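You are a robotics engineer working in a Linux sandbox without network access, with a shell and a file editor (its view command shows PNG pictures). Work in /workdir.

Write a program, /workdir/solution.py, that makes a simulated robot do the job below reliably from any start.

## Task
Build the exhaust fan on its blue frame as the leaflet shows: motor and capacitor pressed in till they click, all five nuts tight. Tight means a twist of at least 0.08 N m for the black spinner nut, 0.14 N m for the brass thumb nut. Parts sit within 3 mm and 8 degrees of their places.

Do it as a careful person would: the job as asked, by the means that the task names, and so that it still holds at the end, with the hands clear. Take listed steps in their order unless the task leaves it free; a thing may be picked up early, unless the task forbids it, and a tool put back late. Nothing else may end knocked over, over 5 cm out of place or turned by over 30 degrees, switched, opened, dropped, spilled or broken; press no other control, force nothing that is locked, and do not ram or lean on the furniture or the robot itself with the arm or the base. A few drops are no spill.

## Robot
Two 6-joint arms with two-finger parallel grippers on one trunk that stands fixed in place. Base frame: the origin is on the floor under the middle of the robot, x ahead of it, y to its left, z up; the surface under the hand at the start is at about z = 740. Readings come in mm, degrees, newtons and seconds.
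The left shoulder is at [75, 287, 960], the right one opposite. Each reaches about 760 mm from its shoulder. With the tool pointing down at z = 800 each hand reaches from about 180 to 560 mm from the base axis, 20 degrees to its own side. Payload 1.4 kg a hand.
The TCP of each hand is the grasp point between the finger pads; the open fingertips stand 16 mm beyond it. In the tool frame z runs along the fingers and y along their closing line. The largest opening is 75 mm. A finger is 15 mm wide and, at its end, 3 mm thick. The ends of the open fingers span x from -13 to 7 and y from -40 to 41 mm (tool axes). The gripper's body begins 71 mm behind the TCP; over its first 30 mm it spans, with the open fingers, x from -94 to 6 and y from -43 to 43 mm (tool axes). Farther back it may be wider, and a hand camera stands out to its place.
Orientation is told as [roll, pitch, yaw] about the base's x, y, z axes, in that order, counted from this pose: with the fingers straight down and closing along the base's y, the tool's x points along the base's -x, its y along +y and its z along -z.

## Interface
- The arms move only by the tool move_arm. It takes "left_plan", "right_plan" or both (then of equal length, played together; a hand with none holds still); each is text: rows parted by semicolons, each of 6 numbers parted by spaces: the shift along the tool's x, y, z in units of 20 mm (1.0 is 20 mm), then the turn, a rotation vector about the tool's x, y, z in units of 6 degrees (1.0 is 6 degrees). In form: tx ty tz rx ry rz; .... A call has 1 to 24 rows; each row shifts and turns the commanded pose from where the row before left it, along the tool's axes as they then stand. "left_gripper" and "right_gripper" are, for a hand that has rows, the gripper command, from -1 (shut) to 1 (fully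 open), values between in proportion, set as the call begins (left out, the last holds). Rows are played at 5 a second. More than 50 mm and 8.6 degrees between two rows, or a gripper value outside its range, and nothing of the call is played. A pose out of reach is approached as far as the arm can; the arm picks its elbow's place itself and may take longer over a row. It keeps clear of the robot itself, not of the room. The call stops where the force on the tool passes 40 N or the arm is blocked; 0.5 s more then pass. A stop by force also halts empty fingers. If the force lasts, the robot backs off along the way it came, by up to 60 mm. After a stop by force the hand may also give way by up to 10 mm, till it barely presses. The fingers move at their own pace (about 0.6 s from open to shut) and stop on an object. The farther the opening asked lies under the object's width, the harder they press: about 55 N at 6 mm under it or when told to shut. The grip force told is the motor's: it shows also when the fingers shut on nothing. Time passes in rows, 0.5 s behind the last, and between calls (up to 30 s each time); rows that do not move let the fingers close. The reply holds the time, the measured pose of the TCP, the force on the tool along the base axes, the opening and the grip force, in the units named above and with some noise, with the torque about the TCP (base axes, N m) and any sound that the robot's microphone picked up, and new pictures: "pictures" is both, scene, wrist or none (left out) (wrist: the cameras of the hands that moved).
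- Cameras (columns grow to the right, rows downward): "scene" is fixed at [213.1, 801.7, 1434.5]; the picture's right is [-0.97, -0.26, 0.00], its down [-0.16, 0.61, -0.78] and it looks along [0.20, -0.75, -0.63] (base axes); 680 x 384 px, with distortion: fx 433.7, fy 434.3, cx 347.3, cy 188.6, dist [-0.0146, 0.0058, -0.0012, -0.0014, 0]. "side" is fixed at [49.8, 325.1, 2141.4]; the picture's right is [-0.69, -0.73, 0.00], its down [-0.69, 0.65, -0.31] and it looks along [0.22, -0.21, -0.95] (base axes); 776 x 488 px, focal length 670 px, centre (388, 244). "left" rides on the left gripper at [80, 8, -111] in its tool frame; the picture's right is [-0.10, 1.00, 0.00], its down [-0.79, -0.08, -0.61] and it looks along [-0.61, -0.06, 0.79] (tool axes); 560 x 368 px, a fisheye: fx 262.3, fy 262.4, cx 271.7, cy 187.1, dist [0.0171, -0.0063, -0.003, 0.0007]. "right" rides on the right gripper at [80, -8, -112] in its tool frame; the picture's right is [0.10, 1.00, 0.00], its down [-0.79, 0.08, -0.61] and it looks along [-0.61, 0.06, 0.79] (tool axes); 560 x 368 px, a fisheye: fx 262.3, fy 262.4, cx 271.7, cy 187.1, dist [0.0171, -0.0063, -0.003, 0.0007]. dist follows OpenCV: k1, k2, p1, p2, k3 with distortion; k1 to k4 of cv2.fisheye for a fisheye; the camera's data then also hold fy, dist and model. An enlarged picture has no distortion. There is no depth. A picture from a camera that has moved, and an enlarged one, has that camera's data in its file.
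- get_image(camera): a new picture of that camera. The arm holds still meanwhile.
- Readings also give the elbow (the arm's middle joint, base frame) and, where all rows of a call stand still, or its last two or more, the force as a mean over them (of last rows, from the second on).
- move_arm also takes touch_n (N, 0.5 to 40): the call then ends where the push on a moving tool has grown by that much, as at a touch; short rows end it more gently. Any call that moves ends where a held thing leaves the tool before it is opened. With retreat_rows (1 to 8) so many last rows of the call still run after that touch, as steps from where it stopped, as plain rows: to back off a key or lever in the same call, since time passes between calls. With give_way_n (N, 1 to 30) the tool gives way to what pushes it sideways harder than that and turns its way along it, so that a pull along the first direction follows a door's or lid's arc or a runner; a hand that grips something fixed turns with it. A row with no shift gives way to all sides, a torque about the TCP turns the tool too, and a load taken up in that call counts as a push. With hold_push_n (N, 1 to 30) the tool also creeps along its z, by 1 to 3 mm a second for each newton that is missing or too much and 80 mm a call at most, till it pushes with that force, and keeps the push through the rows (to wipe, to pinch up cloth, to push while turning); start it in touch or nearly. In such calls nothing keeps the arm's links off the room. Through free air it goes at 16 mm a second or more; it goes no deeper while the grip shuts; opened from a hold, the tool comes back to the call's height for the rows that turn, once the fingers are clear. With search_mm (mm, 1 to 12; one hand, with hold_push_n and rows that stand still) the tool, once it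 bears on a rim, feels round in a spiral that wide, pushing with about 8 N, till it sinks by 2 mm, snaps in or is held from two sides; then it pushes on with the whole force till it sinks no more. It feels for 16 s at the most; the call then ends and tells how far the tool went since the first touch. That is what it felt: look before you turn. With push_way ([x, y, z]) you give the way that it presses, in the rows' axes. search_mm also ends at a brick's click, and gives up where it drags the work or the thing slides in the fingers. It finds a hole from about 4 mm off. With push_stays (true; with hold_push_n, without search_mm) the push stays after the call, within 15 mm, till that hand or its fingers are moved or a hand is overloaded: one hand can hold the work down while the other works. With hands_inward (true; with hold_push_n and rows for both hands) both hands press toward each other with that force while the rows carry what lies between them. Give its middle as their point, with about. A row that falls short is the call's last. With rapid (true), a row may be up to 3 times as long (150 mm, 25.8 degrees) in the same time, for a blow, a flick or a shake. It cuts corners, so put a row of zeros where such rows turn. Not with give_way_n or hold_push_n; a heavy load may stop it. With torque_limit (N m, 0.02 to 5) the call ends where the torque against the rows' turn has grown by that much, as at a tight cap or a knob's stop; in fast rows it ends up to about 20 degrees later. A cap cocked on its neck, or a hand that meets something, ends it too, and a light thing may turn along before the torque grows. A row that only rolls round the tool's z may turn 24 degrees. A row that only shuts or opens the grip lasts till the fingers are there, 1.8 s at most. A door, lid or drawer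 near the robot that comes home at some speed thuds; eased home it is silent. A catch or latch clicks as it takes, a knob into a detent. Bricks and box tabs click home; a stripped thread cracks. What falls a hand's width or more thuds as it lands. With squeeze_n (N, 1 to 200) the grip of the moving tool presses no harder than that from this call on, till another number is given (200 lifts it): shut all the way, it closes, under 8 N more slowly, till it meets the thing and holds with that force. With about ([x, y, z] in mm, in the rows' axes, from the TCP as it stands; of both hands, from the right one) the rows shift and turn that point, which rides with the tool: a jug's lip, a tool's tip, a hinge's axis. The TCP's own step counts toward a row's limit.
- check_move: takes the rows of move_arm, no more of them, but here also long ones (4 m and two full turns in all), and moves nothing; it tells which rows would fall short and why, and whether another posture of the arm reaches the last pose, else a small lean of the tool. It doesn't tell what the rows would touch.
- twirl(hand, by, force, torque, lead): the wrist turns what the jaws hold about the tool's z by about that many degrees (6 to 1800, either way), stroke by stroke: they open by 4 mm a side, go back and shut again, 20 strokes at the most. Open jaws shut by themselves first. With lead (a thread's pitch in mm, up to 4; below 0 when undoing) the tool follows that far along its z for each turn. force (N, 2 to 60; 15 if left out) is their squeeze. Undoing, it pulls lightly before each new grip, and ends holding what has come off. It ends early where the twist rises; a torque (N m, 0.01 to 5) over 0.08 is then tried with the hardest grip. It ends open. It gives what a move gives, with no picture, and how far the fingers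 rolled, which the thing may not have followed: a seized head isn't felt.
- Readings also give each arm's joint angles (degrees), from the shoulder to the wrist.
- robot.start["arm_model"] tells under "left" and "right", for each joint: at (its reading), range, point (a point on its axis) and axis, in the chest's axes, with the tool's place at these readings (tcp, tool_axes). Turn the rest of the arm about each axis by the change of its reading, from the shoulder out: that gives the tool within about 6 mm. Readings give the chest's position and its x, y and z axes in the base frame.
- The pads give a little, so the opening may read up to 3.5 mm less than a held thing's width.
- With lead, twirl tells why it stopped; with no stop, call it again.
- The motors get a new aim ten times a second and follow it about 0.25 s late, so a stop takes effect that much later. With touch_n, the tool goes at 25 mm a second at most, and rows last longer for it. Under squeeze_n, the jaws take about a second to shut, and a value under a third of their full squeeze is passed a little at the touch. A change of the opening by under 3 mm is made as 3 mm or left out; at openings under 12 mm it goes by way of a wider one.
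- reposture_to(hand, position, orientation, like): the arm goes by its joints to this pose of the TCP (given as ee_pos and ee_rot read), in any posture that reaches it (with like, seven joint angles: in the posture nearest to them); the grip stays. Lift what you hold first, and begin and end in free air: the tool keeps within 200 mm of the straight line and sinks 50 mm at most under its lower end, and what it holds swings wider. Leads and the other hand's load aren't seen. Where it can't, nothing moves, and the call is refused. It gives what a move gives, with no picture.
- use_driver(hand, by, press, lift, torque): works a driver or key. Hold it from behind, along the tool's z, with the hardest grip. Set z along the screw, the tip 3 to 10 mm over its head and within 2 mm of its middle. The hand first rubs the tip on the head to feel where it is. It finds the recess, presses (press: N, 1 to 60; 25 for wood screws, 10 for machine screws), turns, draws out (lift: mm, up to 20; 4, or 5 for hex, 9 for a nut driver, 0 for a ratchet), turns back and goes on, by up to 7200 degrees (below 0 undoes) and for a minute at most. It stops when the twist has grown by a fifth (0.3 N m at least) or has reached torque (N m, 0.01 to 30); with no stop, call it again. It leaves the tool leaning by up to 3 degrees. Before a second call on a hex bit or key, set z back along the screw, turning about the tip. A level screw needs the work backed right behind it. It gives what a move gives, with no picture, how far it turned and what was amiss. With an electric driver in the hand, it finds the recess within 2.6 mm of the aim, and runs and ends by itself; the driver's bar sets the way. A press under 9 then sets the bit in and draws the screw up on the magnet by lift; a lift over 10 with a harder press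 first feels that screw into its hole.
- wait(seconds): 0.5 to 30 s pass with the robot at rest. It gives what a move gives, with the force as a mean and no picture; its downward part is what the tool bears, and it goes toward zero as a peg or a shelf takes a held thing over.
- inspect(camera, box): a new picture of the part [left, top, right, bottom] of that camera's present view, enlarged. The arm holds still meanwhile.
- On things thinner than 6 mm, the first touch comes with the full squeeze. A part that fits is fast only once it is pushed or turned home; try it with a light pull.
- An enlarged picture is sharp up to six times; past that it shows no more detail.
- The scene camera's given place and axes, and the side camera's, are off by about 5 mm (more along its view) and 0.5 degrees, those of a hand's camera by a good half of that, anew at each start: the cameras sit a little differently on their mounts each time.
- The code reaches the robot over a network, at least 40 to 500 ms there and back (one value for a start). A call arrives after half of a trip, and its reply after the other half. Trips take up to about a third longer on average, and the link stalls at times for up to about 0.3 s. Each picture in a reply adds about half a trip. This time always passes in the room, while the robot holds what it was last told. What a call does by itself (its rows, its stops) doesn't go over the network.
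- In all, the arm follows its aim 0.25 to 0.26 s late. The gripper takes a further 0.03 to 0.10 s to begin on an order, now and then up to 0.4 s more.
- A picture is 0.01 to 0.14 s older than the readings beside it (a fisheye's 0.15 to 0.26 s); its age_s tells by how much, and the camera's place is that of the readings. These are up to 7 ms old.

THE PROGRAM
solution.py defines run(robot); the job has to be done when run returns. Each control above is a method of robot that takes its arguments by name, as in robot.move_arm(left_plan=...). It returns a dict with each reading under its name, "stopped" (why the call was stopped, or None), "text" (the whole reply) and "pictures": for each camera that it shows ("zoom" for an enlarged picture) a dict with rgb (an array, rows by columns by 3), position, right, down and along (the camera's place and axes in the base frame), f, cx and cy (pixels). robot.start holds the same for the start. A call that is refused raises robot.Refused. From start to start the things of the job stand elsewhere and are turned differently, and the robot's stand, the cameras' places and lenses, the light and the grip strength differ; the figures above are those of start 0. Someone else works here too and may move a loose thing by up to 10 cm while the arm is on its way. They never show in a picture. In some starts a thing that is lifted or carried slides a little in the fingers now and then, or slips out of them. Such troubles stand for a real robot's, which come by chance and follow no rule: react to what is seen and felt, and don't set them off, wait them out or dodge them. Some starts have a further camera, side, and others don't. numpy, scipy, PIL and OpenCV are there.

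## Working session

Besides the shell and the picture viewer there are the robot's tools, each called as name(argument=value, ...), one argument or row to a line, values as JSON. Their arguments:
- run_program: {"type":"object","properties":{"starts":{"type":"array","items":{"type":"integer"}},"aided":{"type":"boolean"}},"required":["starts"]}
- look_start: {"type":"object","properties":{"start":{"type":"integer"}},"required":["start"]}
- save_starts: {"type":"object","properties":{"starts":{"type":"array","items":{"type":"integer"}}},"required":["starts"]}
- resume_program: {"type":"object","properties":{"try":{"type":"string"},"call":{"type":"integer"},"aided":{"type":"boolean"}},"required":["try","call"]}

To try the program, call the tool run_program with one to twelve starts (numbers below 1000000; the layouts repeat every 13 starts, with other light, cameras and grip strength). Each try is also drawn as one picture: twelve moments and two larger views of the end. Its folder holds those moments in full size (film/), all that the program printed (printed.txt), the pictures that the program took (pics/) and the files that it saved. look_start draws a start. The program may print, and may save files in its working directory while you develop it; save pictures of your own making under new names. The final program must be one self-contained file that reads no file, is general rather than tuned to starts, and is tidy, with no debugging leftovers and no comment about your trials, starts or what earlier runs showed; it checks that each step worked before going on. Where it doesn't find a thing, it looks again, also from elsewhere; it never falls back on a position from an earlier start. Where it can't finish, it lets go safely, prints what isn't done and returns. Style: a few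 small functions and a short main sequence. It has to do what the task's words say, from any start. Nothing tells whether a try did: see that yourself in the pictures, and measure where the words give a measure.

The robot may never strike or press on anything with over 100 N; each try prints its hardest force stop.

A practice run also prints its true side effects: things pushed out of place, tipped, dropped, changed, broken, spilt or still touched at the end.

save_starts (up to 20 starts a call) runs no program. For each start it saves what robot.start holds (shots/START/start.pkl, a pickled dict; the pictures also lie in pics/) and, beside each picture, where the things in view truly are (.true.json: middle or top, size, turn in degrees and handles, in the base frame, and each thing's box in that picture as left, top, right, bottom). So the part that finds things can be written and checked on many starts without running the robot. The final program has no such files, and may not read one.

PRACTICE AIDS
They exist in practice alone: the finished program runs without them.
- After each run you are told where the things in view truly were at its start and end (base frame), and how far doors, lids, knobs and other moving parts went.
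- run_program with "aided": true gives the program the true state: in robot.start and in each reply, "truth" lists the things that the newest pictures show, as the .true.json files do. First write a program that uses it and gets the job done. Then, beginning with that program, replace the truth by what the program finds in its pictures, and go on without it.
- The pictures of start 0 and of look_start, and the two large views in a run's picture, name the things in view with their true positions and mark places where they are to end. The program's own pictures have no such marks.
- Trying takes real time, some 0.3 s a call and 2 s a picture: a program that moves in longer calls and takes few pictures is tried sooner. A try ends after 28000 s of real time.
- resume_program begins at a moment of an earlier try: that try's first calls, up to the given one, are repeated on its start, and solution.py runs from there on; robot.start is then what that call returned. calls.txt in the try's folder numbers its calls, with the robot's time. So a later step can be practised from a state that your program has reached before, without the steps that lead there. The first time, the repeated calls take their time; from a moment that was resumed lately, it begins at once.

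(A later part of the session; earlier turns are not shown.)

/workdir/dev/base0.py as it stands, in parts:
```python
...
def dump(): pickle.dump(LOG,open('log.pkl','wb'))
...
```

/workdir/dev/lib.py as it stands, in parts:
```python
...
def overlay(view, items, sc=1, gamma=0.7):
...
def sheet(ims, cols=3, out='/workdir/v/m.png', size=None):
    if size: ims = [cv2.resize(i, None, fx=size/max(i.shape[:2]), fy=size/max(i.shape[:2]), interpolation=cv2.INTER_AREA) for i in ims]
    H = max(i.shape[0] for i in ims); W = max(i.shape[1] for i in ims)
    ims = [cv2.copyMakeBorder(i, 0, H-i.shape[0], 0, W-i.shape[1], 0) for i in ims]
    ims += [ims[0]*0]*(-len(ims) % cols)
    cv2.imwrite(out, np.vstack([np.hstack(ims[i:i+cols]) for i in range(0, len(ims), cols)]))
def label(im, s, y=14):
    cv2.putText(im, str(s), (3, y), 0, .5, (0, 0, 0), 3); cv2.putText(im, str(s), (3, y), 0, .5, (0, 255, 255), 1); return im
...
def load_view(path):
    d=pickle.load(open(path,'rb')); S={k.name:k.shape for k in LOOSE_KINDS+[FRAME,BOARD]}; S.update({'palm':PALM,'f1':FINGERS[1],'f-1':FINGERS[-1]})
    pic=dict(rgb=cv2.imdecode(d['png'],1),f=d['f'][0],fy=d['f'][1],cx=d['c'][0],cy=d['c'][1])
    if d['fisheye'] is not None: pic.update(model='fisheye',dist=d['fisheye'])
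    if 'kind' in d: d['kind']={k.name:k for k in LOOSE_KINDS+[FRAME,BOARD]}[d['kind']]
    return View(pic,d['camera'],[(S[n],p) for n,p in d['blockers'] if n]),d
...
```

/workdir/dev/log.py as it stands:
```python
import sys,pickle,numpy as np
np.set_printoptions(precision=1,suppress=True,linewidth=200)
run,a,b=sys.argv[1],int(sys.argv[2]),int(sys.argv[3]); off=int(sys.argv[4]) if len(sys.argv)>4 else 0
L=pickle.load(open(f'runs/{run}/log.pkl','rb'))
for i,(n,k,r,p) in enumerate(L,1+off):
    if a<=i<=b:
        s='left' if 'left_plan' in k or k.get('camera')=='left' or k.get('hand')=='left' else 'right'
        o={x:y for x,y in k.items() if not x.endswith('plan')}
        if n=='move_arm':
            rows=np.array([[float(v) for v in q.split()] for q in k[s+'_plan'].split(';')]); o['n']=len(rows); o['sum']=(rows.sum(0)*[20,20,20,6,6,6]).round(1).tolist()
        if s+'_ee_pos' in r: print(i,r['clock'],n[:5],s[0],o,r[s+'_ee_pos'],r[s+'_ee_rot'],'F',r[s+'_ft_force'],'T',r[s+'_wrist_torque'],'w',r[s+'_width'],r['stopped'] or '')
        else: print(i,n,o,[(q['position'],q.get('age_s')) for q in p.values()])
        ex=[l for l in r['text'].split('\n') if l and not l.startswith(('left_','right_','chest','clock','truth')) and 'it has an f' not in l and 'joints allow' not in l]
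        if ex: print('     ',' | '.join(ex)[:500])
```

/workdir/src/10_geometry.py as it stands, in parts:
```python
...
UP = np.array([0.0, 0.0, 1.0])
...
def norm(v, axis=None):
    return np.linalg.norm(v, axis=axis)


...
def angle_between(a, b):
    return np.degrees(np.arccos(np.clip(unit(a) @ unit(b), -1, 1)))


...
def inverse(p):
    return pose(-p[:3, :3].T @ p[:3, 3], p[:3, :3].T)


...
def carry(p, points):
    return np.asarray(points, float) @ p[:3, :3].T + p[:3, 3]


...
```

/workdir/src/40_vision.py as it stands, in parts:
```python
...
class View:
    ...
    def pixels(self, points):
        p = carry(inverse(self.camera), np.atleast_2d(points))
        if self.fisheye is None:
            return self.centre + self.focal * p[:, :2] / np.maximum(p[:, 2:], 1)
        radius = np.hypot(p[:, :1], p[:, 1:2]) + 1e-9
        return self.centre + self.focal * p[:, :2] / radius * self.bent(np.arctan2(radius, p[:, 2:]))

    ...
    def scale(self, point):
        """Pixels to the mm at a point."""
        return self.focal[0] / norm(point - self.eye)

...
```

```bash
cd /workdir && python3 dev/log.py 048_start3995 1140 1163 946 | cut -c1-260; ls runs/048_start3995/o11[3-6]*
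```

```text
1140 inspect {'camera': 'right', 'box': [233, 111, 313, 191]} [(array([ 392.6, -264.8,  904.1]), 0.167)]
1141 1903.5 move_ r {'n': 1, 'sum': [1.0, 0.3, 8.1, 0.2, -0.3, -0.2]} [456.6, -278.9, 777.0] [-8.2, 6.0, -5.5] F [8.6, 1.1, -3.1] T [0.03, 0.03, -0.05] w 34.0 
1142 1904.3 move_ r {'n': 1, 'sum': [-0.5, -0.3, 3.9, 0.1, -0.3, -0.1]} [456.9, -280.3, 772.8] [-8.3, 5.5, -5.2] F [8.8, 0.6, -2.0] T [0.05, 0.08, -0.05] w 34.0 
1143 1905.1 move_ r {'n': 1, 'sum': [-0.1, -0.1, 1.5, -0.0, 0.0, 0.0]} [458.1, -280.5, 772.1] [-8.3, 5.3, -5.1] F [-1.9, -0.1, 0.0] T [0.05, 0.05, -0.08] w 34.0 
1144 1905.9 move_ r {'n': 1, 'sum': [0.6, -0.2, 1.2, -0.0, 0.1, 0.1]} [457.7, -281.5, 771.1] [-8.3, 5.3, -5.1] F [7.5, 1.6, -1.2] T [0.07, 0.02, -0.08] w 34.0 
1145 1906.9 move_ r {'right_gripper': -1.0, 'n': 1, 'sum': [0.0, 0.0, 0.0, 0.0, 0.0, 0.0]} [458.2, -281.1, 771.3] [-8.3, 5.2, -5.0] F [-4.4, -0.2, 0.3] T [0.07, 0.05, -0.05] w 21.2 
1146 1907.7 move_ r {'n': 1, 'sum': [0.0, 0.0, 0.0, 0.0, 0.0, 0.0]} [458.4, -281.2, 771.2] [-8.3, 5.2, -5.0] F [-4.6, -0.4, 0.3] T [0.09, 0.02, -0.04] w 21.2 
1147 1909.5 move_ r {'n': 6, 'sum': [3.9, -5.7, -39.4, -0.0, -0.0, -0.0]} [460.0, -279.7, 808.3] [-8.3, 4.8, -4.9] F [8.3, 0.4, -2.5] T [0.07, -0.07, -0.01] w 21.2 
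1148 1914.9 move_ r {'n': 24, 'sum': [-21.1, 21.1, -100.8, -4.4, -32.0, 0.9]} [489.3, -248.0, 906.9] [-4.7, -25.8, -1.6] F [8.2, 0.4, -0.4] T [-0.03, 0.1, 0.06] w 21.2 
1149 1920.4 move_ r {'n': 24, 'sum': [57.7, 14.8, 38.5, -3.9, -18.9, 1.6]} [479.4, -232.2, 839.4] [-0.6, -44.8, -2.1] F [-3.4, -2.2, 3.1] T [-0.03, 0.11, 0.04] w 21.2 
1150 1922.0 move_ r {'n': 5, 'sum': [32.0, -0.5, 30.0, 0.0, 0.0, 0.0]} [480.3, -232.0, 795.1] [-0.6, -45.0, -2.0] F [-3.1, -0.5, 2.6] T [-0.01, 0.15, 0.1] w 21.2 
1151 1923.1 wait r {'seconds': 0.5} [480.6, -232.0, 794.9] [-0.6, -45.0, -2.1] F [-3.6, -0.6, 3.4] T [-0.01, 0.14, 0.06] w 21.2 
1152 inspect {'camera': 'right', 'box': [233, 124, 313, 204]} [(array([ 344.2, -233.8,  817.4]), 0.19)]
1153 1926.4 move_ r {'n': 2, 'sum': [16.4, 0.7, 5.8, -0.4, -8.4, 0.3]} [468.5, -231.0, 774.4] [0.4, -51.2, -2.8] F [-0.2, -1.4, 3.3] T [0.04, 0.1, -0.02] w 21.2 
1154 1927.2 move_ r {'n': 1, 'sum': [3.6, 0.5, 3.2, -0.1, -5.3, 0.1]} [469.2, -230.3, 768.2] [1.2, -56.6, -3.5] F [0.9, -0.7, 3.7] T [0.04, 0.14, -0.02] w 21.2 
1155 1928.5 move_ r {'n': 1, 'sum': [1.1, 0.1, 0.7, -0.0, -2.6, -0.1]} [473.2, -229.0, 774.8] [1.9, -60.0, -3.7] F [-3.6, -0.6, 11.9] T [0.04, 2.79, -0.08] w 21.2 stopped in row 1 (right hand): the force on the tool passed its limit at 41 N (the readings are f
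      stops so far: 1, the hardest at 41 N | stopped in row 1 (right hand): the force on the tool passed its limit at 41 N (the readings are from after the stop); the commanded pose is now the measured one
1156 1929.6 move_ r {'n': 1, 'sum': [5.4, -0.8, 0.5, 0.3, -0.9, -0.1]} [473.2, -228.8, 775.8] [2.1, -60.5, -3.9] F [-4.1, -0.2, 12.2] T [-0.01, 2.69, -0.1] w 21.2 stopped in row 1 (right hand): the force on the tool passed its limit at 49 N (the readings are f
      stops so far: 2, the hardest at 49 N | stopped in row 1 (right hand): the force on the tool passed its limit at 49 N (the readings are from after the stop); the commanded pose is now the measured one
1157 1930.7 move_ r {'n': 1, 'sum': [5.9, -1.0, 0.7, 0.3, -0.6, -0.2]} [472.9, -228.5, 777.6] [2.4, -61.0, -3.9] F [-4.4, -0.8, 12.5] T [-0.01, 2.64, -0.04] w 21.2 stopped in row 1 (right hand): the force on the tool passed its limit at 46 N (the readings are 
      stops so far: 3, the hardest at 49 N | stopped in row 1 (right hand): the force on the tool passed its limit at 46 N (the readings are from after the stop); the commanded pose is now the measured one
1158 1931.8 move_ r {'n': 1, 'sum': [6.7, -1.0, 1.3, 0.3, -0.4, -0.2]} [472.4, -228.1, 778.5] [2.5, -61.4, -3.9] F [-4.5, -1.4, 13.5] T [0.06, 2.9, -0.02] w 21.2 stopped in row 1 (right hand): the force on the tool passed its limit at 48 N (the readings are fr
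      stops so far: 4, the hardest at 49 N | stopped in row 1 (right hand): the force on the tool passed its limit at 48 N (the readings are from after the stop); the commanded pose is now the measured one
1159 1933.1 move_ r {'n': 9, 'sum': [19.0, -0.5, 10.3, -0.0, 0.0, -0.0]} [472.6, -228.3, 778.1] [2.3, -61.3, -3.7] F [-0.9, 0.2, 9.6] T [0.0, 2.38, -0.13] w 21.2 stopped in row 4 (right hand): the force on the tool passed its limit at 47 N (the readings are fr
      stops so far: 5, the hardest at 49 N | stopped in row 4 (right hand): the force on the tool passed its limit at 47 N (the readings are from after the stop); the commanded pose is now the measured one
1160 1935.4 move_ r {'right_gripper': -0.10547396528704944, 'n': 1, 'sum': [0.0, 0.0, 0.0, 0.0, 0.0, 0.0]} [472.9, -228.1, 778.9] [2.4, -61.3, -3.7] F [-0.3, -0.8, 2.2] T [0.03, 0.74, -0.01] w 33.2 
      stops so far: 5, the hardest at 49 N
1161 1937.0 move_ r {'n': 5, 'sum': [-34.7, 0.4, -20.0, 0.0, 0.0, -0.0]} [473.8, -228.0, 816.9] [2.6, -61.6, -3.9] F [0.5, 0.0, -4.9] T [0.04, -0.11, -0.02] w 33.2 
      stops so far: 5, the hardest at 49 N
1162 1938.1 wait r {'seconds': 0.5} [473.8, -227.8, 816.5] [2.5, -61.4, -3.8] F [0.0, -0.4, -5.0] T [0.08, -0.07, -0.03] w 33.2 
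      stops so far: 5, the hardest at 49 N
1163 inspect {'camera': 'right', 'box': [239, 30, 319, 110]} [(array([ 336.7, -231.2,  799.6]), 0.193)]
runs/048_start3995/o1134_thumb.jpg
runs/048_start3995/o1140_thumb.jpg
runs/048_start3995/o1152_load.jpg
runs/048_start3995/o1163_thumb.jpg
runs/048_start3995/o1168_frame0.jpg
runs/048_start3995/o1169_frame0.jpg
```

```bash
cd /workdir && cat dev/lib.py; cat src/45_recognise.py
```

```text
"""Loads src/*.py into this namespace (dev only) and adds drawing helpers."""
import glob as _g, pickle, os, sys, time
for _f in sorted(_g.glob('/workdir/src/*.py')): exec(compile(open(_f).read(), _f, 'exec'))
np.set_printoptions(precision=2, suppress=True, linewidth=200)
def overlay(view, items, sc=1, gamma=0.7):
    im = (255*(view.rgb[..., ::-1]/255.)**gamma).astype(np.uint8)
    im = cv2.resize(im, None, fx=sc, fy=sc, interpolation=cv2.INTER_CUBIC)
    for k, (shape, place) in enumerate(items):
        e = view.edges_of(shape, place)
        if len(e):
            for u in view.pixels(carry(place, e[:, :3])):
                cv2.circle(im, tuple((((u+.5)*sc-.5)*16).astype(int)), 12, [(0,255,0),(255,0,255),(0,255,255),(255,255,0)][k%4], -1, cv2.LINE_AA, 4)
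    return im
def sheet(ims, cols=3, out='/workdir/v/m.png', size=None):
    if size: ims = [cv2.resize(i, None, fx=size/max(i.shape[:2]), fy=size/max(i.shape[:2]), interpolation=cv2.INTER_AREA) for i in ims]
    H = max(i.shape[0] for i in ims); W = max(i.shape[1] for i in ims)
    ims = [cv2.copyMakeBorder(i, 0, H-i.shape[0], 0, W-i.shape[1], 0) for i in ims]
    ims += [ims[0]*0]*(-len(ims) % cols)
    cv2.imwrite(out, np.vstack([np.hstack(ims[i:i+cols]) for i in range(0, len(ims), cols)]))
def label(im, s, y=14):
    cv2.putText(im, str(s), (3, y), 0, .5, (0, 0, 0), 3); cv2.putText(im, str(s), (3, y), 0, .5, (0, 255, 255), 1); return im
def load_ck(path):
    src=open('/workdir/dev/hooks.py').read(); g=globals()
    a=src.index('def restore'); b=src.index('def embedded')
    g['ALL_KINDS']={k.name:k for k in LOOSE_KINDS+[FRAME,BOARD]}; g['DEV']={}
    exec(src[a:b],g); a=src.index('def pp'); exec(src[a:src.index('def checkpoint')],g)
    return g['restore'](None,pickle.load(open(path,'rb')))
def load_view(path):
    d=pickle.load(open(path,'rb')); S={k.name:k.shape for k in LOOSE_KINDS+[FRAME,BOARD]}; S.update({'palm':PALM,'f1':FINGERS[1],'f-1':FINGERS[-1]})
    pic=dict(rgb=cv2.imdecode(d['png'],1),f=d['f'][0],fy=d['f'][1],cx=d['c'][0],cy=d['c'][1])
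    if d['fisheye'] is not None: pic.update(model='fisheye',dist=d['fisheye'])
    if 'kind' in d: d['kind']={k.name:k for k in LOOSE_KINDS+[FRAME,BOARD]}[d['kind']]
    return View(pic,d['camera'],[(S[n],p) for n,p in d['blockers'] if n]),d
def view_at(run, call, ck, offset=0):
    """The view that a call of a run gave, and its bench (hands as at that call)."""
    import json
    L=pickle.load(open('/workdir/runs/%s/log.pkl'%run,'rb')); b=load_ck('/workdir/runs/%s/%s'%(run,ck))
    n,k,r,p=L[call-1-offset]; meta=list(p.values())[0]; h=b.hands[int(k['camera']=='right')]
    h.reply=[q[2] for q in L[:call-offset] if h.side+'_ee_pos' in q[2]][-1]; h.angles=joints_for(h.side,h.reading)
    for f in _g.glob('/workdir/runs/%s/pics/*.json'%run):
        if 'true' in f: continue
        d=json.load(open(f))
        if np.allclose(d['position'],meta['position'],atol=0.06) and np.allclose(d['along'],meta['along'],atol=2e-4) and abs(d['f']-meta['f'])<0.1:
            return h.view(dict(meta,rgb=cv2.imread(f[:-4]+'png')[...,::-1])),b,h


# ---------------------------------------------------------------- recognising parts

KEY_POINTS = np.array(list(itertools.product((-5.9, -3, 3, 5.9), (-27, -32, -34.9), (5, 12, 19, 22.1))))


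def in_sight(view, shape, place, points):
    """Which of a shape's own points the view shows."""
    outer = carry(place, points)
    return ~shape.hides(points, carry(inverse(place), view.eye), -0.08) & view.shows(outer) & ~view.blocked(outer)


def has_colour(view, colour, points):
    columns, rows = view.pixels(points).round().astype(int).T
    return view.colours[colour][rows, columns] if len(points) else np.zeros(0, bool)


def colour_share(view, kind, place):
    points = carry(place, kind.paint[in_sight(view, kind.shape, place, kind.paint)])
    return np.mean(np.r_[has_colour(view, kind.colour, points), 0.7])


def key_turned_right(view, place):
    """The motor spun about its shaft so that its key, screws and label lie on those in the view."""
    marks, blur = np.vstack(MOTOR.shape.marks), max(2, 0.6 * view.scale(place[:3, 3]))

    def score(guess):
        edges = carry_edges(guess, marks[in_sight(view, MOTOR.shape, guess, marks[:, :3])])
        misses, clear = view.nearest_steps(*view.across(edges), blur) if len(edges) else (0, 0)
        orange = has_colour(view, "orange", carry(guess, KEY_POINTS[in_sight(view, MOTOR.shape, guess, KEY_POINTS)]))
        sunk = max(0, place[2, 3] - 27 - carry(guess, KEY_POINTS)[:, 2].min())
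        return np.sum(clear * np.exp(-0.5 * (misses / blur) ** 2) - 0.35) + 2 * np.sum(orange - 0.5) - 3 * sunk
    return max((place @ spun(spin) for spin in range(0, 360, 3)), key=score)


def label_evidence(view, place):
    """Above zero if the capacitor's label is at the end where the pose has it: far above for its print, less for its rims."""
    heights, eye = np.arange(3, 37.01, 0.25), carry(inverse(place), view.eye)
    angles = np.radians(bearing(eye) + np.arange(-64, 65, 4))
    points = carry(place, [(10.1 * np.cos(a), 10.1 * np.sin(a), z) for z in heights for a in angles])
    light = sample(view.tones, view.pixels(points).reshape(len(heights), -1, 2))[..., 0]
    light = np.ma.masked_array(light, view.blocked(points, 1.5) | ~view.shows(points))
    if abs(unit(eye - 20 * UP)[2]) > 0.9 or light.count() < light.size / 2:
        return 0
    light /= np.ma.median(light, 0)
    printed = (light < 0.6).filled(False).sum(1) * (abs(abs(heights - 20) - 6) < 5.5)
    if printed.sum() >= 20:
        return 8 * printed @ np.sign(heights - 20) / (printed.sum() + 40)
    bend = abs(np.ma.median(2 * light[3:-3] - light[:-6] - light[6:], 1)).filled(0)
    here, there = (sum(bend[abs(z[3:-3] - rim) < 0.8].max() for rim in (17.85, 33.85)) for z in (heights, 40 - heights))
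    return 2 * (here - there) / (here + there + 0.01)


def read_label(part, view):
    """Turns a capacitor's pose over if all that has been seen of its label speaks for the other end."""
    if part.kind is CAPACITOR:
        part.label += label_evidence(view, part.place)
        if part.label < 0:
            part.label, part.place = -part.label, part.place @ pose(40 * UP, turn(x=180))
    return part


def resting_poses(kind, view, pixel, floor):
    """The ways in which a part could rest on a floor so that its colour shows at the pixel."""
    for tilt in kind.tilts:
        level = tilt in (0, 180)
        step = 12 if kind.shape.reach < 30 else 6
        for yaw in range(0, 360, step) if not level else range(0, 90, step) if kind.symmetry == 90 else [0]:
            place = pose(rotation=turn(z=yaw) @ turn(y=tilt))
            heights = carry(place, kind.shape.points)[:, 2]
            anchor = carry(place, 76 * UP if kind is SPACER and level else kind.paint.mean(0))
            place[:3, 3] = ground_points(view, pixel, floor + anchor[2] - heights.min())[0] - anchor
            yield place


def fit_resting(shape, guess, view, spread, thorough=False):
    tilt = angle_between(guess[:3, 2], UP)
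    rolling, tipping = (0.7, 0.7) if tilt < 3 or tilt > 177 else (8, 1.5) if abs(tilt - 90) < 5 else (8, 8)
    doubt, axes = [10, 10, 2.5, rolling, tipping, 8], turn(z=bearing(guess[:3, 2]))
    return fit_well(shape, guess, view, doubt, spread, axes) if thorough else fit(shape, guess, [view], doubt, spread, axes=axes)


def examine(kind, view, guesses, reach):
    """The pose near one of the guesses that fits the view best, and a mark from 0 to 1."""
    shape, best = MOTOR_BODY if kind is MOTOR else kind.shape, (None, 0.0)
    for tilt in {round(angle_between(guess[:3, 2], UP)) for guess in guesses}:
        alike = [guess for guess in guesses if round(angle_between(guess[:3, 2], UP)) == tilt]
        starts = slide(shape, alike, view, reach)[:4] + alike * (len(alike) == 1)
        rough = [fit_resting(shape, start, view, max(12, 3 * view.scale(start[:3, 3]))) for start in starts]
        for place, _ in sorted(rough, key=lambda result: -result[1])[:2]:
            place, share = fit_resting(shape, place, view, 5, True)
            if kind is MOTOR:
                place, share = fit_resting(kind.shape, key_turned_right(view, place), view, 6, True)
                share *= 1 if view.shows(carry(place, [90 * UP]))[0] else 0.7
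            mark = share * min(1, 0.6 + colour_share(view, kind, place) * 0.8) * (0.9 if tilt > 170 else 1)
            if mark > best[1]:
                best = place, mark
    return best
```

```bash
cd /workdir && python3 - <<'E'
exec(open('dev/lib.py').read())
r='runs/048_start3995/'
ims=[label(cv2.imread(r+n),n) for n in ['o1134_thumb.jpg','o1140_thumb.jpg','o1152_load.jpg','o1163_thumb.jpg','o0970_thumb.jpg','o0974_thumb.jpg']]
sheet(ims,3,size=480)
E
```

```text
(no output)
```

View /workdir/v/m.png

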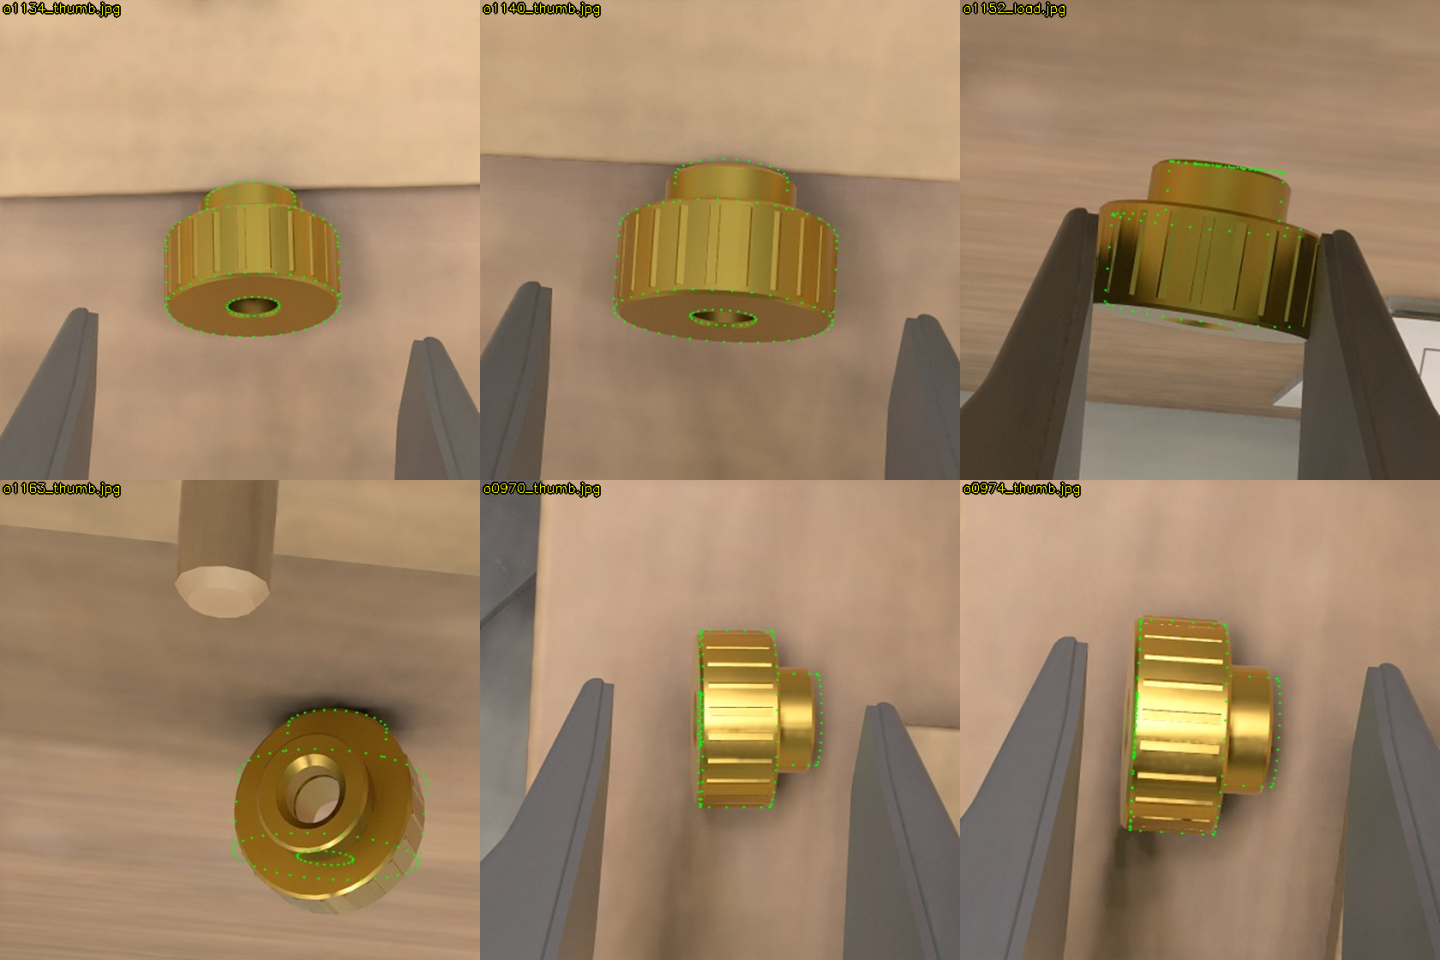

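```bash
cd /workdir && cat dev/dims.py | head -60; python3 - <<'E'
import re,glob,collections,numpy as np
S=collections.defaultdict(list)
for f in glob.glob('/workdir/runs/04[5-8]_*/dev.txt'):
    for l in open(f):
        m=re.search(r'examine (.*?) mark ([\d.]+) \[.*\|t([\d.]+).*moved',l)
        if m: S[(m[1],int(round(float(m[3])/45)*45))].append(float(m[2]))
for k in sorted(S): print(k,len(S[k]),np.percentile(S[k],[10,50,90]).round(2))
E
ls runs/04[5-8]_*/v*_ex.pkl | wc -l; cat src/40_vision.py
```

```text
import sys; sys.path.insert(0,'/workdir/dev')
from lib import *
V=pickle.load(open('runs/010_start4/views.pkl','rb'))+pickle.load(open('runs/010_start5/views.pkl','rb'))
def sq(h,z,cut=0,step=5): return quartered(line([h,-h+cut,z],[h,h-cut,z],step))
def duct(p): return Shape(box((-80,80),(-80,80),(33-p['t'],33),hole=p['ri']),Lathe([(p['ri'],0),(p['ri']+2.5,0),(p['ri']+2.5,32),(p['ri'],32)],rings=[(p['ri'],0)],limbs=[]),
    marks=[sq(p['h'],33,10),ring(p['ri'],33),quartered(ring(p['hr'],33,(66,66)))])
def guard(p): return Shape(Lathe([(0,p['hb']),(p['hub'],p['hb']),(p['hub'],p['ht']),(p['hc'],39),(0,39)],rings=[(p['hub'],p['ht']),(p['b'],39),(p['w'],39),(p['d'],39)],limbs=[]),
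    marks=[ring(p['ro'],p['t']),quartered(np.vstack([ring(p['hr'],p['t'],(66,66)),ring(p['lr'],p['t'],(66,66),(-80,170))]+[carry_edges(pose(rotation=turn(z=45)),line([70,s*p['aw'],p['t']],[83,s*p['aw'],p['t']],3)) for s in(1,-1)]))])
def motor(p): return Shape(Lathe([(0,0),(25-p['c'],0),(p['r'],p['c']),(p['r'],p['h']-p['c']),(25-p['c'],p['h']),(0,p['h'])]),Lathe([(0,30),(p['br'],30),(p['br'],p['bh']),(0,p['bh'])],rings=[(p['br'],p['bh'])],limbs=[]),
    Lathe([(0,37),(p['sr'],37),(p['sr'],p['sh']),(0,p['sh'])],rings=[(p['sr'],p['sh'])]),Lathe([(0,80),(p['tr'],80),(p['tr'],91.3),(2.3,92),(0,92)],rings=[(2.3,92)],limbs=[(83,91)]))
M=dict(
 nut=('thumb',lambda p:Shape(Lathe([(p['ri'],p['n']),(p['r'],p['n']),(p['r'],15-p['c']),(p['rt'],15),(p['ri'],15)],rings=[(p['r'],p['n']),(p['rt'],15),(p['ri'],15)]),Lathe([(p['ri'],0),(p['rn'],0),(p['rn'],6),(p['ri'],6)],rings=[(p['rn'],0),(p['ri'],0)],limbs=[(0,4.5)])),dict(ri=3.4,n=5.8,r=11.2,rt=11.1,rn=6.1),dict(c=.4)),
 collar=('collar',lambda p:Shape(Lathe([(p['ri'],1),(p['rc'],0),(p['r'],0),(p['r'],12),(p['rc'],12),(p['ri'],11)],rings=[(p['r'],p['z0']),(p['r'],12),(p['ri'],12-p['c'])])),dict(ri=4.35,r=8.8,c=1,z0=0),dict(rc=5.4)),
 spinner=('spinner',lambda p:Shape(Lathe([(0,p['b']),(p['r'],p['b']),(p['r'],p['h']),(p['rt'],18),(0,18)])),dict(r=12.9,h=15,rt=10.5,b=0),{}),
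 spacer=('spacer',lambda p:Shape(Lathe([(p['ri'],1),(p['rc'],0),(p['r'],0),(p['r'],76-.3),(p['rt'],76),(p['rc'],76),(p['ri'],76-p['c'])],rings=[(p['r'],0),(p['rt'],76),(p['rc'],76),(p['ri'],76-p['c'])])),dict(ri=3.4,rc=4.6,r=6.9,rt=6.6,c=1.2),{}),
 cap=('capacitor',lambda p:Shape(Lathe([(0,0),(p['rb'],0),(p['r'],p['cb']),(p['r'],40-p['c']),(p['rt'],40),(0,40)],limbs=[(2,17)]),Lathe([(0,p['l0']),(p['rl'],p['l0']),(p['rl'],p['l1']),(0,p['l1'])])),dict(rb=8.5,r=10,cb=1.5,c=1.5,rt=8.5,l0=18,l1=34,rl=10.2),{}),
 rotor=('rotor',lambda p:Shape(Lathe([(4.4,0),(p['rh'],0),(p['rh'],p['h']),(4.4,p['h'])],rings=[(p['rh'],p['h'])],limbs=[]),Lathe([(p['ri'],p['h']),(p['rb'],p['h']),(p['rb'],30),(p['ri'],30)],rings=[(p['rb'],p['h']),(p['rb'],30),(p['ri'],30)])),dict(rh=17.9,h=18,ri=4.4,rb=11.8),{}),
 duct=('duct',duct,dict(ri=61,h=80,hr=4),dict(t=3)),
 guard=('guard',guard,dict(hub=21,ht=37,b=18.5,w=16.3,d=4.7,ro=66,t=3,hr=3.6,lr=9,aw=4.5),dict(hb=28,hc=19.5)),
 motor=('motor',motor,dict(c=1.7,r=25,h=35,br=7.5,bh=37,sr=4,sh=81,tr=2.9),{}))
def hyps(t,S,name):
    c=np.array(t['centre'])-[5.4,0,0]
    if t['tilt']==0: return [pose((c[0],c[1],t['foot_top_z'][0]),turn(z=t['yaw']))]
    return [pose(c,turn(z=a)@turn(y=t['tilt']))@pose(-S.middle) for a in range(0,360,12)]
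name=sys.argv[1]; word,make,p,fix=M[name]; S=make({**p,**fix}); D=[]
for i,d in enumerate(V):
    if word not in d['t']['name']: continue
    v=View(d['pic'],d['camera'],hand_shapes(d['tool'],d['opening'])); doubt=[20,20,.25,.2,.2,3] if d['t']['tilt']==0 else [20,20,.5,5,5,5]
    g=slide(S,hyps(d['t'],S,name),v,14)[:4]
    if not g: continue
    P,q,g0=max(((*fit(S,s,[v],doubt,8),s) for s in g),key=lambda r:r[1])
    if q>.3: D.append([v,P,g0,doubt,i,q])
keys=list(p)
for it in range(7):
    S=make({**p,**fix}); Sd=[make({**p,**fix,k:p[k]+1e-3}) for k in keys]; A=np.eye(len(keys))*.3; b=np.zeros(len(keys)); sp=[8,6,4,3,2,2,2][it]
    for d in D:
        v,P,g0,doubt=d[:4]; P,d[5]=fit(S,g0,[v],doubt,max(2.1,sp*.7),P); d[1]=P; eye=carry(inverse(P),v.eye); E=S.edges(eye); vis=v.edges_of(S,P); ok=(abs(E[:,None]-vis[None]).sum(2)<1e-9).any(1)
        m,c,J=edge_errors(v,E[ok],P,sp); u,n=v.across(carry_edges(P,E[ok]))
        K=np.array([((v.pixels(carry(P,e[ok,:3]))-u)*n).sum(1)/1e-3 if len(e:=s.edges(eye))==len(E) else m*0 for s in Sd]).T
        W=c/(1+(m/sp)**2)**2*400/len(m); H=np.linalg.inv(J.T@(J*W[:,None])+np.diag(1/np.square(doubt))); JK=J.T@(K*W[:,None]); rhs=J.T@(W*m)+change_to(g0,P)/np.square(doubt)
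        A+=K.T@(K*W[:,None])-JK.T@H@JK; b+=K.T@(W*m)-JK.T@H@rhs
    for k,x in zip(keys,np.linalg.solve(A,b)): p[k]=round(float(p[k]+x),2)
print(name,p,'\n q',np.array([d[5] for d in D]),'\n dz',np.array([carry(d[1],S.middle)[2]-carry(d[2],S.middle)[2] for d in D]))
D.sort(key=lambda d:-d[5]); pickle.dump([label(overlay(d[0],[(S,d[1])]),d[4]) for d in (D[0],D[len(D)//2])],open(f'v/dim_{name}.pkl','wb'))
('capacitor', 0) 54 [0.61 0.7  0.75]
('capacitor', 90) 97 [0.48 0.67 0.74]
('collar', 0) 52 [0.41 0.84 0.9 ]
('collar', 90) 5 [0.57 0.7  0.8 ]
('duct', 0) 40 [0.96 0.98 0.99]
('frame', 0) 54 [0.78 0.86 0.89]
('guard', 0) 41 [0.67 0.83 0.89]
('motor', 0) 58 [0.61 0.69 0.75]
('motor', 90) 49 [0.6  0.68 0.74]
('rotor', 0) 101 [0.73 0.84 0.9 ]
('spacer', 0) 226 [0.31 0.54 0.63]
('spinner nut', 0) 61 [0.7  0.82 0.89]
('thumb nut', 0) 287 [0.38 0.7  0.82]
('thumb nut', 45) 10 [0.38 0.48 0.54]
('thumb nut', 90) 35 [0.36 0.5  0.61]
1101


# ---------------------------------------------------------------- fitting shapes to pictures

LIGHT_AND_HUES = np.array([[0.3, 0.55, 0.15], [1.2, -1.2, 0], [0.6, 0.6, -1.2]], np.float32)


def camera_pose(picture):
    u, _, v = np.linalg.svd(np.array([picture["right"], picture["down"], picture["along"]]).T)
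    return pose(picture["position"], u @ v)


def sample(image, pixels):
    pixels = np.asarray(pixels, np.float32)
    grid = pixels.reshape(len(pixels), -1, 2)
    values = cv2.remap(image, grid[..., 0], grid[..., 1], cv2.INTER_LINEAR, borderMode=cv2.BORDER_REPLICATE)
    return values.reshape(pixels.shape[:-1] + image.shape[2:])


class View:
    """A picture, the pose of its camera and the (shape, pose) pairs that block the sight."""

    def __init__(self, picture, camera, blockers=()):
        self.rgb, self.camera, self.blockers = picture["rgb"], camera, list(blockers)
        self.focal = np.array([picture["f"], picture.get("fy", picture["f"])])
        self.centre = np.array([picture["cx"], picture["cy"]])
        self.fisheye = picture["dist"] if picture.get("model") == "fisheye" else None
        self.size = np.array(self.rgb.shape[1::-1])
        self.tones = cv2.GaussianBlur(self.rgb.astype(np.float32) @ LIGHT_AND_HUES.T, (0, 0), 1.0)

    @cached_property
    def colours(self):
        return colour_masks(self.rgb)

    @property
    def eye(self):
        return self.camera[:3, 3]

    def bent(self, angle):
        return angle * (1 + sum(k * angle ** (2 * i + 2) for i, k in enumerate(self.fisheye)))

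    def pixels(self, points):
        p = carry(inverse(self.camera), np.atleast_2d(points))
        if self.fisheye is None:
            return self.centre + self.focal * p[:, :2] / np.maximum(p[:, 2:], 1)
        radius = np.hypot(p[:, :1], p[:, 1:2]) + 1e-9
        return self.centre + self.focal * p[:, :2] / radius * self.bent(np.arctan2(radius, p[:, 2:]))

    def shows(self, points, border=4):
        pixels = self.pixels(points)
        return ((pixels > border) & (pixels < self.size - 1 - border)).all(1)

    def scale(self, point):
        """Pixels to the mm at a point."""
        return self.focal[0] / norm(point - self.eye)

    def blocked(self, points, margin=0.8):
        hidden = np.zeros(len(points), bool)
        for shape, place in self.blockers:
            back = inverse(place)
            hidden |= shape.hides(carry(back, points), carry(back, self.eye), margin)
        return hidden

    def edges_of(self, shape, place):
        """The shape's edge samples that are in sight, in its own axes."""
        eye = carry(inverse(place), self.eye)
        edges = shape.edges(eye)
        edges = edges[self.shows(carry(place, edges[:, :3]))]
        edges = edges[~shape.hides(edges[:, :3], eye, -0.08)]
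        return edges[~self.blocked(carry(place, edges[:, :3]))]

    def across(self, edges):
        """Where edge samples fall in the picture, and the directions across them."""
        pixels = self.pixels(edges[:, :3])
        along = self.pixels(edges[:, :3] + 0.1 * edges[:, 3:]) - pixels
        return pixels, along[:, ::-1] * [1, -1] / (norm(along, 1)[:, None] + 1e-9)

    def nearest_steps(self, pixels, normals, spread):
        """For each pixel: how far along its normal the likeliest step in tone lies, and how clear it is."""
        steps = np.arange(-int(2 * spread) - 3, int(2 * spread) + 4)
        tones = np.mean([sample(self.tones, (pixels + side * normals[:, ::-1] * [1, -1])[:, None]
                                + steps[:, None] * normals[:, None]) for side in (-1.5, 0, 1.5)], 0)
        slope = norm(tones[:, 2:] - tones[:, :-2], 2)
        before, here, after = slope[:, :-2], slope[:, 1:-1], slope[:, 2:]
        contrast = here / (tones[:, 2:-2, 0] + 25) * (here >= before) * (here > after)
        best = (np.minimum(contrast, 0.25) * np.exp(-0.5 * (steps[2:-2] / spread) ** 2)).argmax(1)
        at = np.arange(len(best)), best
        fraction = 0.5 * (before[at] - after[at]) / (before[at] - 2 * here[at] + after[at] - 1e-6)
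        return steps[2:-2][best] + np.clip(fraction, -0.5, 0.5), np.clip((contrast[at] - 0.03) / 0.1, 0, 1)


def edge_errors(view, edges, place, spread):
    """Misses in pixels, their weights, and how they change with the pose."""
    edges = carry_edges(place, edges)
    pixels, normals = view.across(edges)
    misses, weights = view.nearest_steps(pixels, normals, spread)
    slopes = np.array([((view.pixels(edges[:, :3] + 0.05 * axis) - pixels) * normals).sum(1) / 0.05
                       for axis in np.eye(3)]).T
    return misses, weights, np.c_[slopes, np.radians(np.cross(edges[:, :3] - place[:3, 3], slopes))]


def fit(shape, guess, views, doubt, spread=8.0, start=None, axes=np.eye(3)):
    """Draws the shape's edges onto those in the views. doubt: how far the guess may be off along and about the axes.
    Gives the pose and the share of the edges in sight that were met."""
    place = guess if start is None else start
    ways = np.kron(np.eye(2), axes) / doubt
    stiffness = ways @ ways.T
    schedule = [max(2.0, spread * 0.7 ** k) for k in range(int(np.log(spread / 2) / 0.36) + 4)]
    for step, width in enumerate(schedule):
        if step % 3 == 0:
            seen = [(view, view.edges_of(shape, place)) for view in views]
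            seen = [(view, edges) for view, edges in seen if len(edges) > 8]
            if not seen:
                return guess, 0.0
        misses, clear, slopes = map(np.concatenate, zip(*(edge_errors(*pair, place, width) for pair in seen)))
        change, back = np.zeros(6), change_to(guess, place)
        for soft in width / np.array([1, 2, 3, 3]):
            weights = clear / (1 + ((misses - slopes @ change) / soft) ** 2) ** 2 * 16 / len(misses) / soft ** 2
            change = np.linalg.solve(slopes.T @ (slopes * weights[:, None]) + stiffness,
                                     slopes.T @ (weights * misses) + stiffness @ back)
        place = moved(place, change)
    return place, float(np.mean(clear * (abs(misses - slopes @ change) < 1.2)))


def fit_well(shape, guess, view, doubt, spread, axes=np.eye(3)):
    """Like fit, but tries again from nearer, farther and beside, in case edges were taken for their neighbours."""
    best = fit(shape, guess, [view], doubt, spread, axes=axes)
    ray = carry(best[0], shape.middle) - view.eye
    for change in [-0.035 * ray, 0.035 * ray, *(1.2 * view.camera[:3, :2].T), *(-1.2 * view.camera[:3, :2].T)]:
        if 0.15 < best[1] < 0.75:
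            other = fit(shape, guess, [view], doubt, 7, moved(best[0], np.r_[change, 0, 0, 0]), axes)
            best = max(best, other, key=lambda result: result[1])
    return best


def slide(shape, guesses, view, reach, colour="thing", paint=None, ways=np.eye(3)[:2]):
    """Slides each guess along the two ways, by up to reach mm, to where it meets the most edges and its paint (or all
    its points) the most of the colour; best first."""
    scale = view.scale(carry(guesses[0], shape.middle))
    step = max(2.0, reach * scale / 14)
    tones = cv2.GaussianBlur(view.tones, (0, 0), step * 0.6)
    slopes = [cv2.Sobel(tones, -1, *order) * step / 8 / (tones[..., :1] + 25) for order in ((1, 0), (0, 1))]
    covered = cv2.GaussianBlur(np.float32(view.colours[colour]), (0, 0), step * 0.6)
    ticks = np.arange(-int(reach * scale / step), int(reach * scale / step) + 1) * step
    shifts = np.array([s for s in itertools.product(ticks, ticks) if np.hypot(*s) <= reach * scale])
    results = []
    for guess in guesses:
        edges = view.edges_of(shape, guess)
        if len(edges) < 12:
            continue
        pixels, normals = view.across(carry_edges(guess, edges[::1 + len(edges) // 160]))
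        dx, dy = (sample(slope, pixels + shifts[:, None]) for slope in slopes)
        across = norm(dx * normals[:, :1] + dy * normals[:, 1:], 2)
        along = norm(dx * normals[:, 1:] - dy * normals[:, :1], 2)
        scores = np.minimum(np.maximum(across - 1.5 * along, 0), 0.12).mean(1)
        body, weight = (shape.points[::1 + len(shape.points) // 120], 0.08) if paint is None else (paint, 0.2)
        scores += weight * sample(covered, view.pixels(carry(guess, body)) + shifts[:, None]).mean(1)
        middle = carry(guess, shape.middle)
        per_mm = (view.pixels(middle + ways) - view.pixels(middle)).T
        results.append((scores.max(), moved(guess, np.linalg.solve(per_mm, shifts[scores.argmax()]) @ ways)))
    return [place for _, place in sorted(results, key=lambda result: -result[0])]


def ground_points(view, pixels, height):
    """Where the rays through the pixels meet a level plane."""
    flat = (np.atleast_2d(pixels) - view.centre) / view.focal
    if view.fisheye is None:
        rays = np.c_[flat, np.ones(len(flat))]
    else:
        radius = norm(flat, 1)[:, None] + 1e-9
        angles = np.linspace(0, 1.5, 200)
        angle = np.interp(radius, view.bent(angles), angles)
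        rays = np.c_[flat / radius * np.sin(angle), np.cos(angle)]
    rays = rays @ view.camera[:3, :3].T
    return view.eye + rays * ((height - view.eye[2]) / np.minimum(rays[:, 2], -1e-3))[:, None]


def colour_masks(rgb):
    """Which pixels have each of the parts' colours."""
    rgb = cv2.GaussianBlur(rgb.astype(np.float32), (0, 0), 0.7) + 4
    red, blue = np.log(rgb[..., 0] / rgb[..., 1]), np.log(rgb[..., 2] / rgb[..., 1])
    light = rgb.mean(2)
    hue, depth = np.degrees(np.arctan2(-blue, red)), np.hypot(red, blue)
    wood = (hue > 32) & (hue < 72) & (depth > 0.25) & (depth < 0.68)
    light = light / (np.median(light[wood]) if wood.mean() > 0.05 else 95)
    plain = (red - blue < 0.3) & (abs(red) < 0.18) & (abs(blue) < 0.2)
    glint = (depth > 0.25) & (hue > 76) & (hue < 110) & (light > 1.3)  # of brass
    return {"blue": (blue > 0.17) & (red < -0.15), "red": (depth > 0.55) & (abs(hue) < 28),
            "orange": (depth > 0.65) & (hue > 32) & (hue < 58), "yellow": (depth > 0.7) & (hue > 62) & (hue < 105) | glint,
            "white": plain & (light > 1.2), "grey": plain & (light > 0.45), "black": (red - blue < 0.4) & (light < 0.8),
            "wood": wood, "thing": ~wood, "dark": light < 0.45, "any": light > 0}


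def white_balance(rgb):
    """The gains that give the table in a picture its usual colour."""
    wood = np.median(rgb[colour_masks(rgb)["wood"]] + 4.0, 0)
    return np.clip(np.nan_to_num(np.exp([0.25, 0, -0.3]) * wood[1] / wood, nan=1), 0.9, 1.1)


def blobs(mask):
    """The pixels of each patch, the largest first."""
    count, labels, stats, _ = cv2.connectedComponentsWithStats(mask.astype(np.uint8))
    order = [k for k in 1 + np.argsort(-stats[1:, cv2.CC_STAT_AREA]) if stats[k, cv2.CC_STAT_AREA] >= 6]
    return [np.argwhere(labels == k)[:, ::-1].astype(float) for k in order[:60]]
```

```bash
cd /workdir && cat > dev/t39.py <<'E'
exec(open('/workdir/dev/lib.py').read())
D=[]
for f in sorted(_g.glob('runs/04[5-8]_*/v*_ex.pkl')+_g.glob('runs/04[5-8]_*/v*_load.pkl')):
    d=pickle.load(open(f,'rb'))
    if d['kind']!='thumb nut': continue
    if 'load' in f: P,q=d['tool']@d['held'],None
    else:
        P,q=d['result']
        if P is None or q<0.35: continue
    eye=carry(inverse(P),d['camera'][:3,3]); el=angle_between(eye-7*UP,UP); dist=norm(eye)
    D.append((f,P,q,el,dist))
pickle.dump(D,open('v/nutviews.pkl','wb'))
print(len(D)); print(np.histogram([d[3] for d in D],bins=range(0,181,15)))
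sel=[d for d in D if d[3]>65 and d[4]<200]
print(len(sel))
ims=[]
for f,P,q,el,dist in sel[::max(1,len(sel)//12)][:12]:
    v,d=load_view(f); u=v.pixels(carry(P,[7*UP]))[0]; r=int(17*v.scale(P[:3,3])); im=overlay(v,[],1)
    im=cv2.getRectSubPix(im,(2*r,2*r),tuple(map(float,u))); ims.append(label(cv2.resize(im,(360,360),interpolation=cv2.INTER_CUBIC),'%s %.0f'%(f[5:-4],el)))
sheet(ims,4)
E
python3 dev/t39.py
```

```text
197
(array([20, 19,  4, 10, 45, 40, 49,  6,  4,  0,  0,  0]), array([  0,  15,  30,  45,  60,  75,  90, 105, 120, 135, 150, 165, 180]))
43
```

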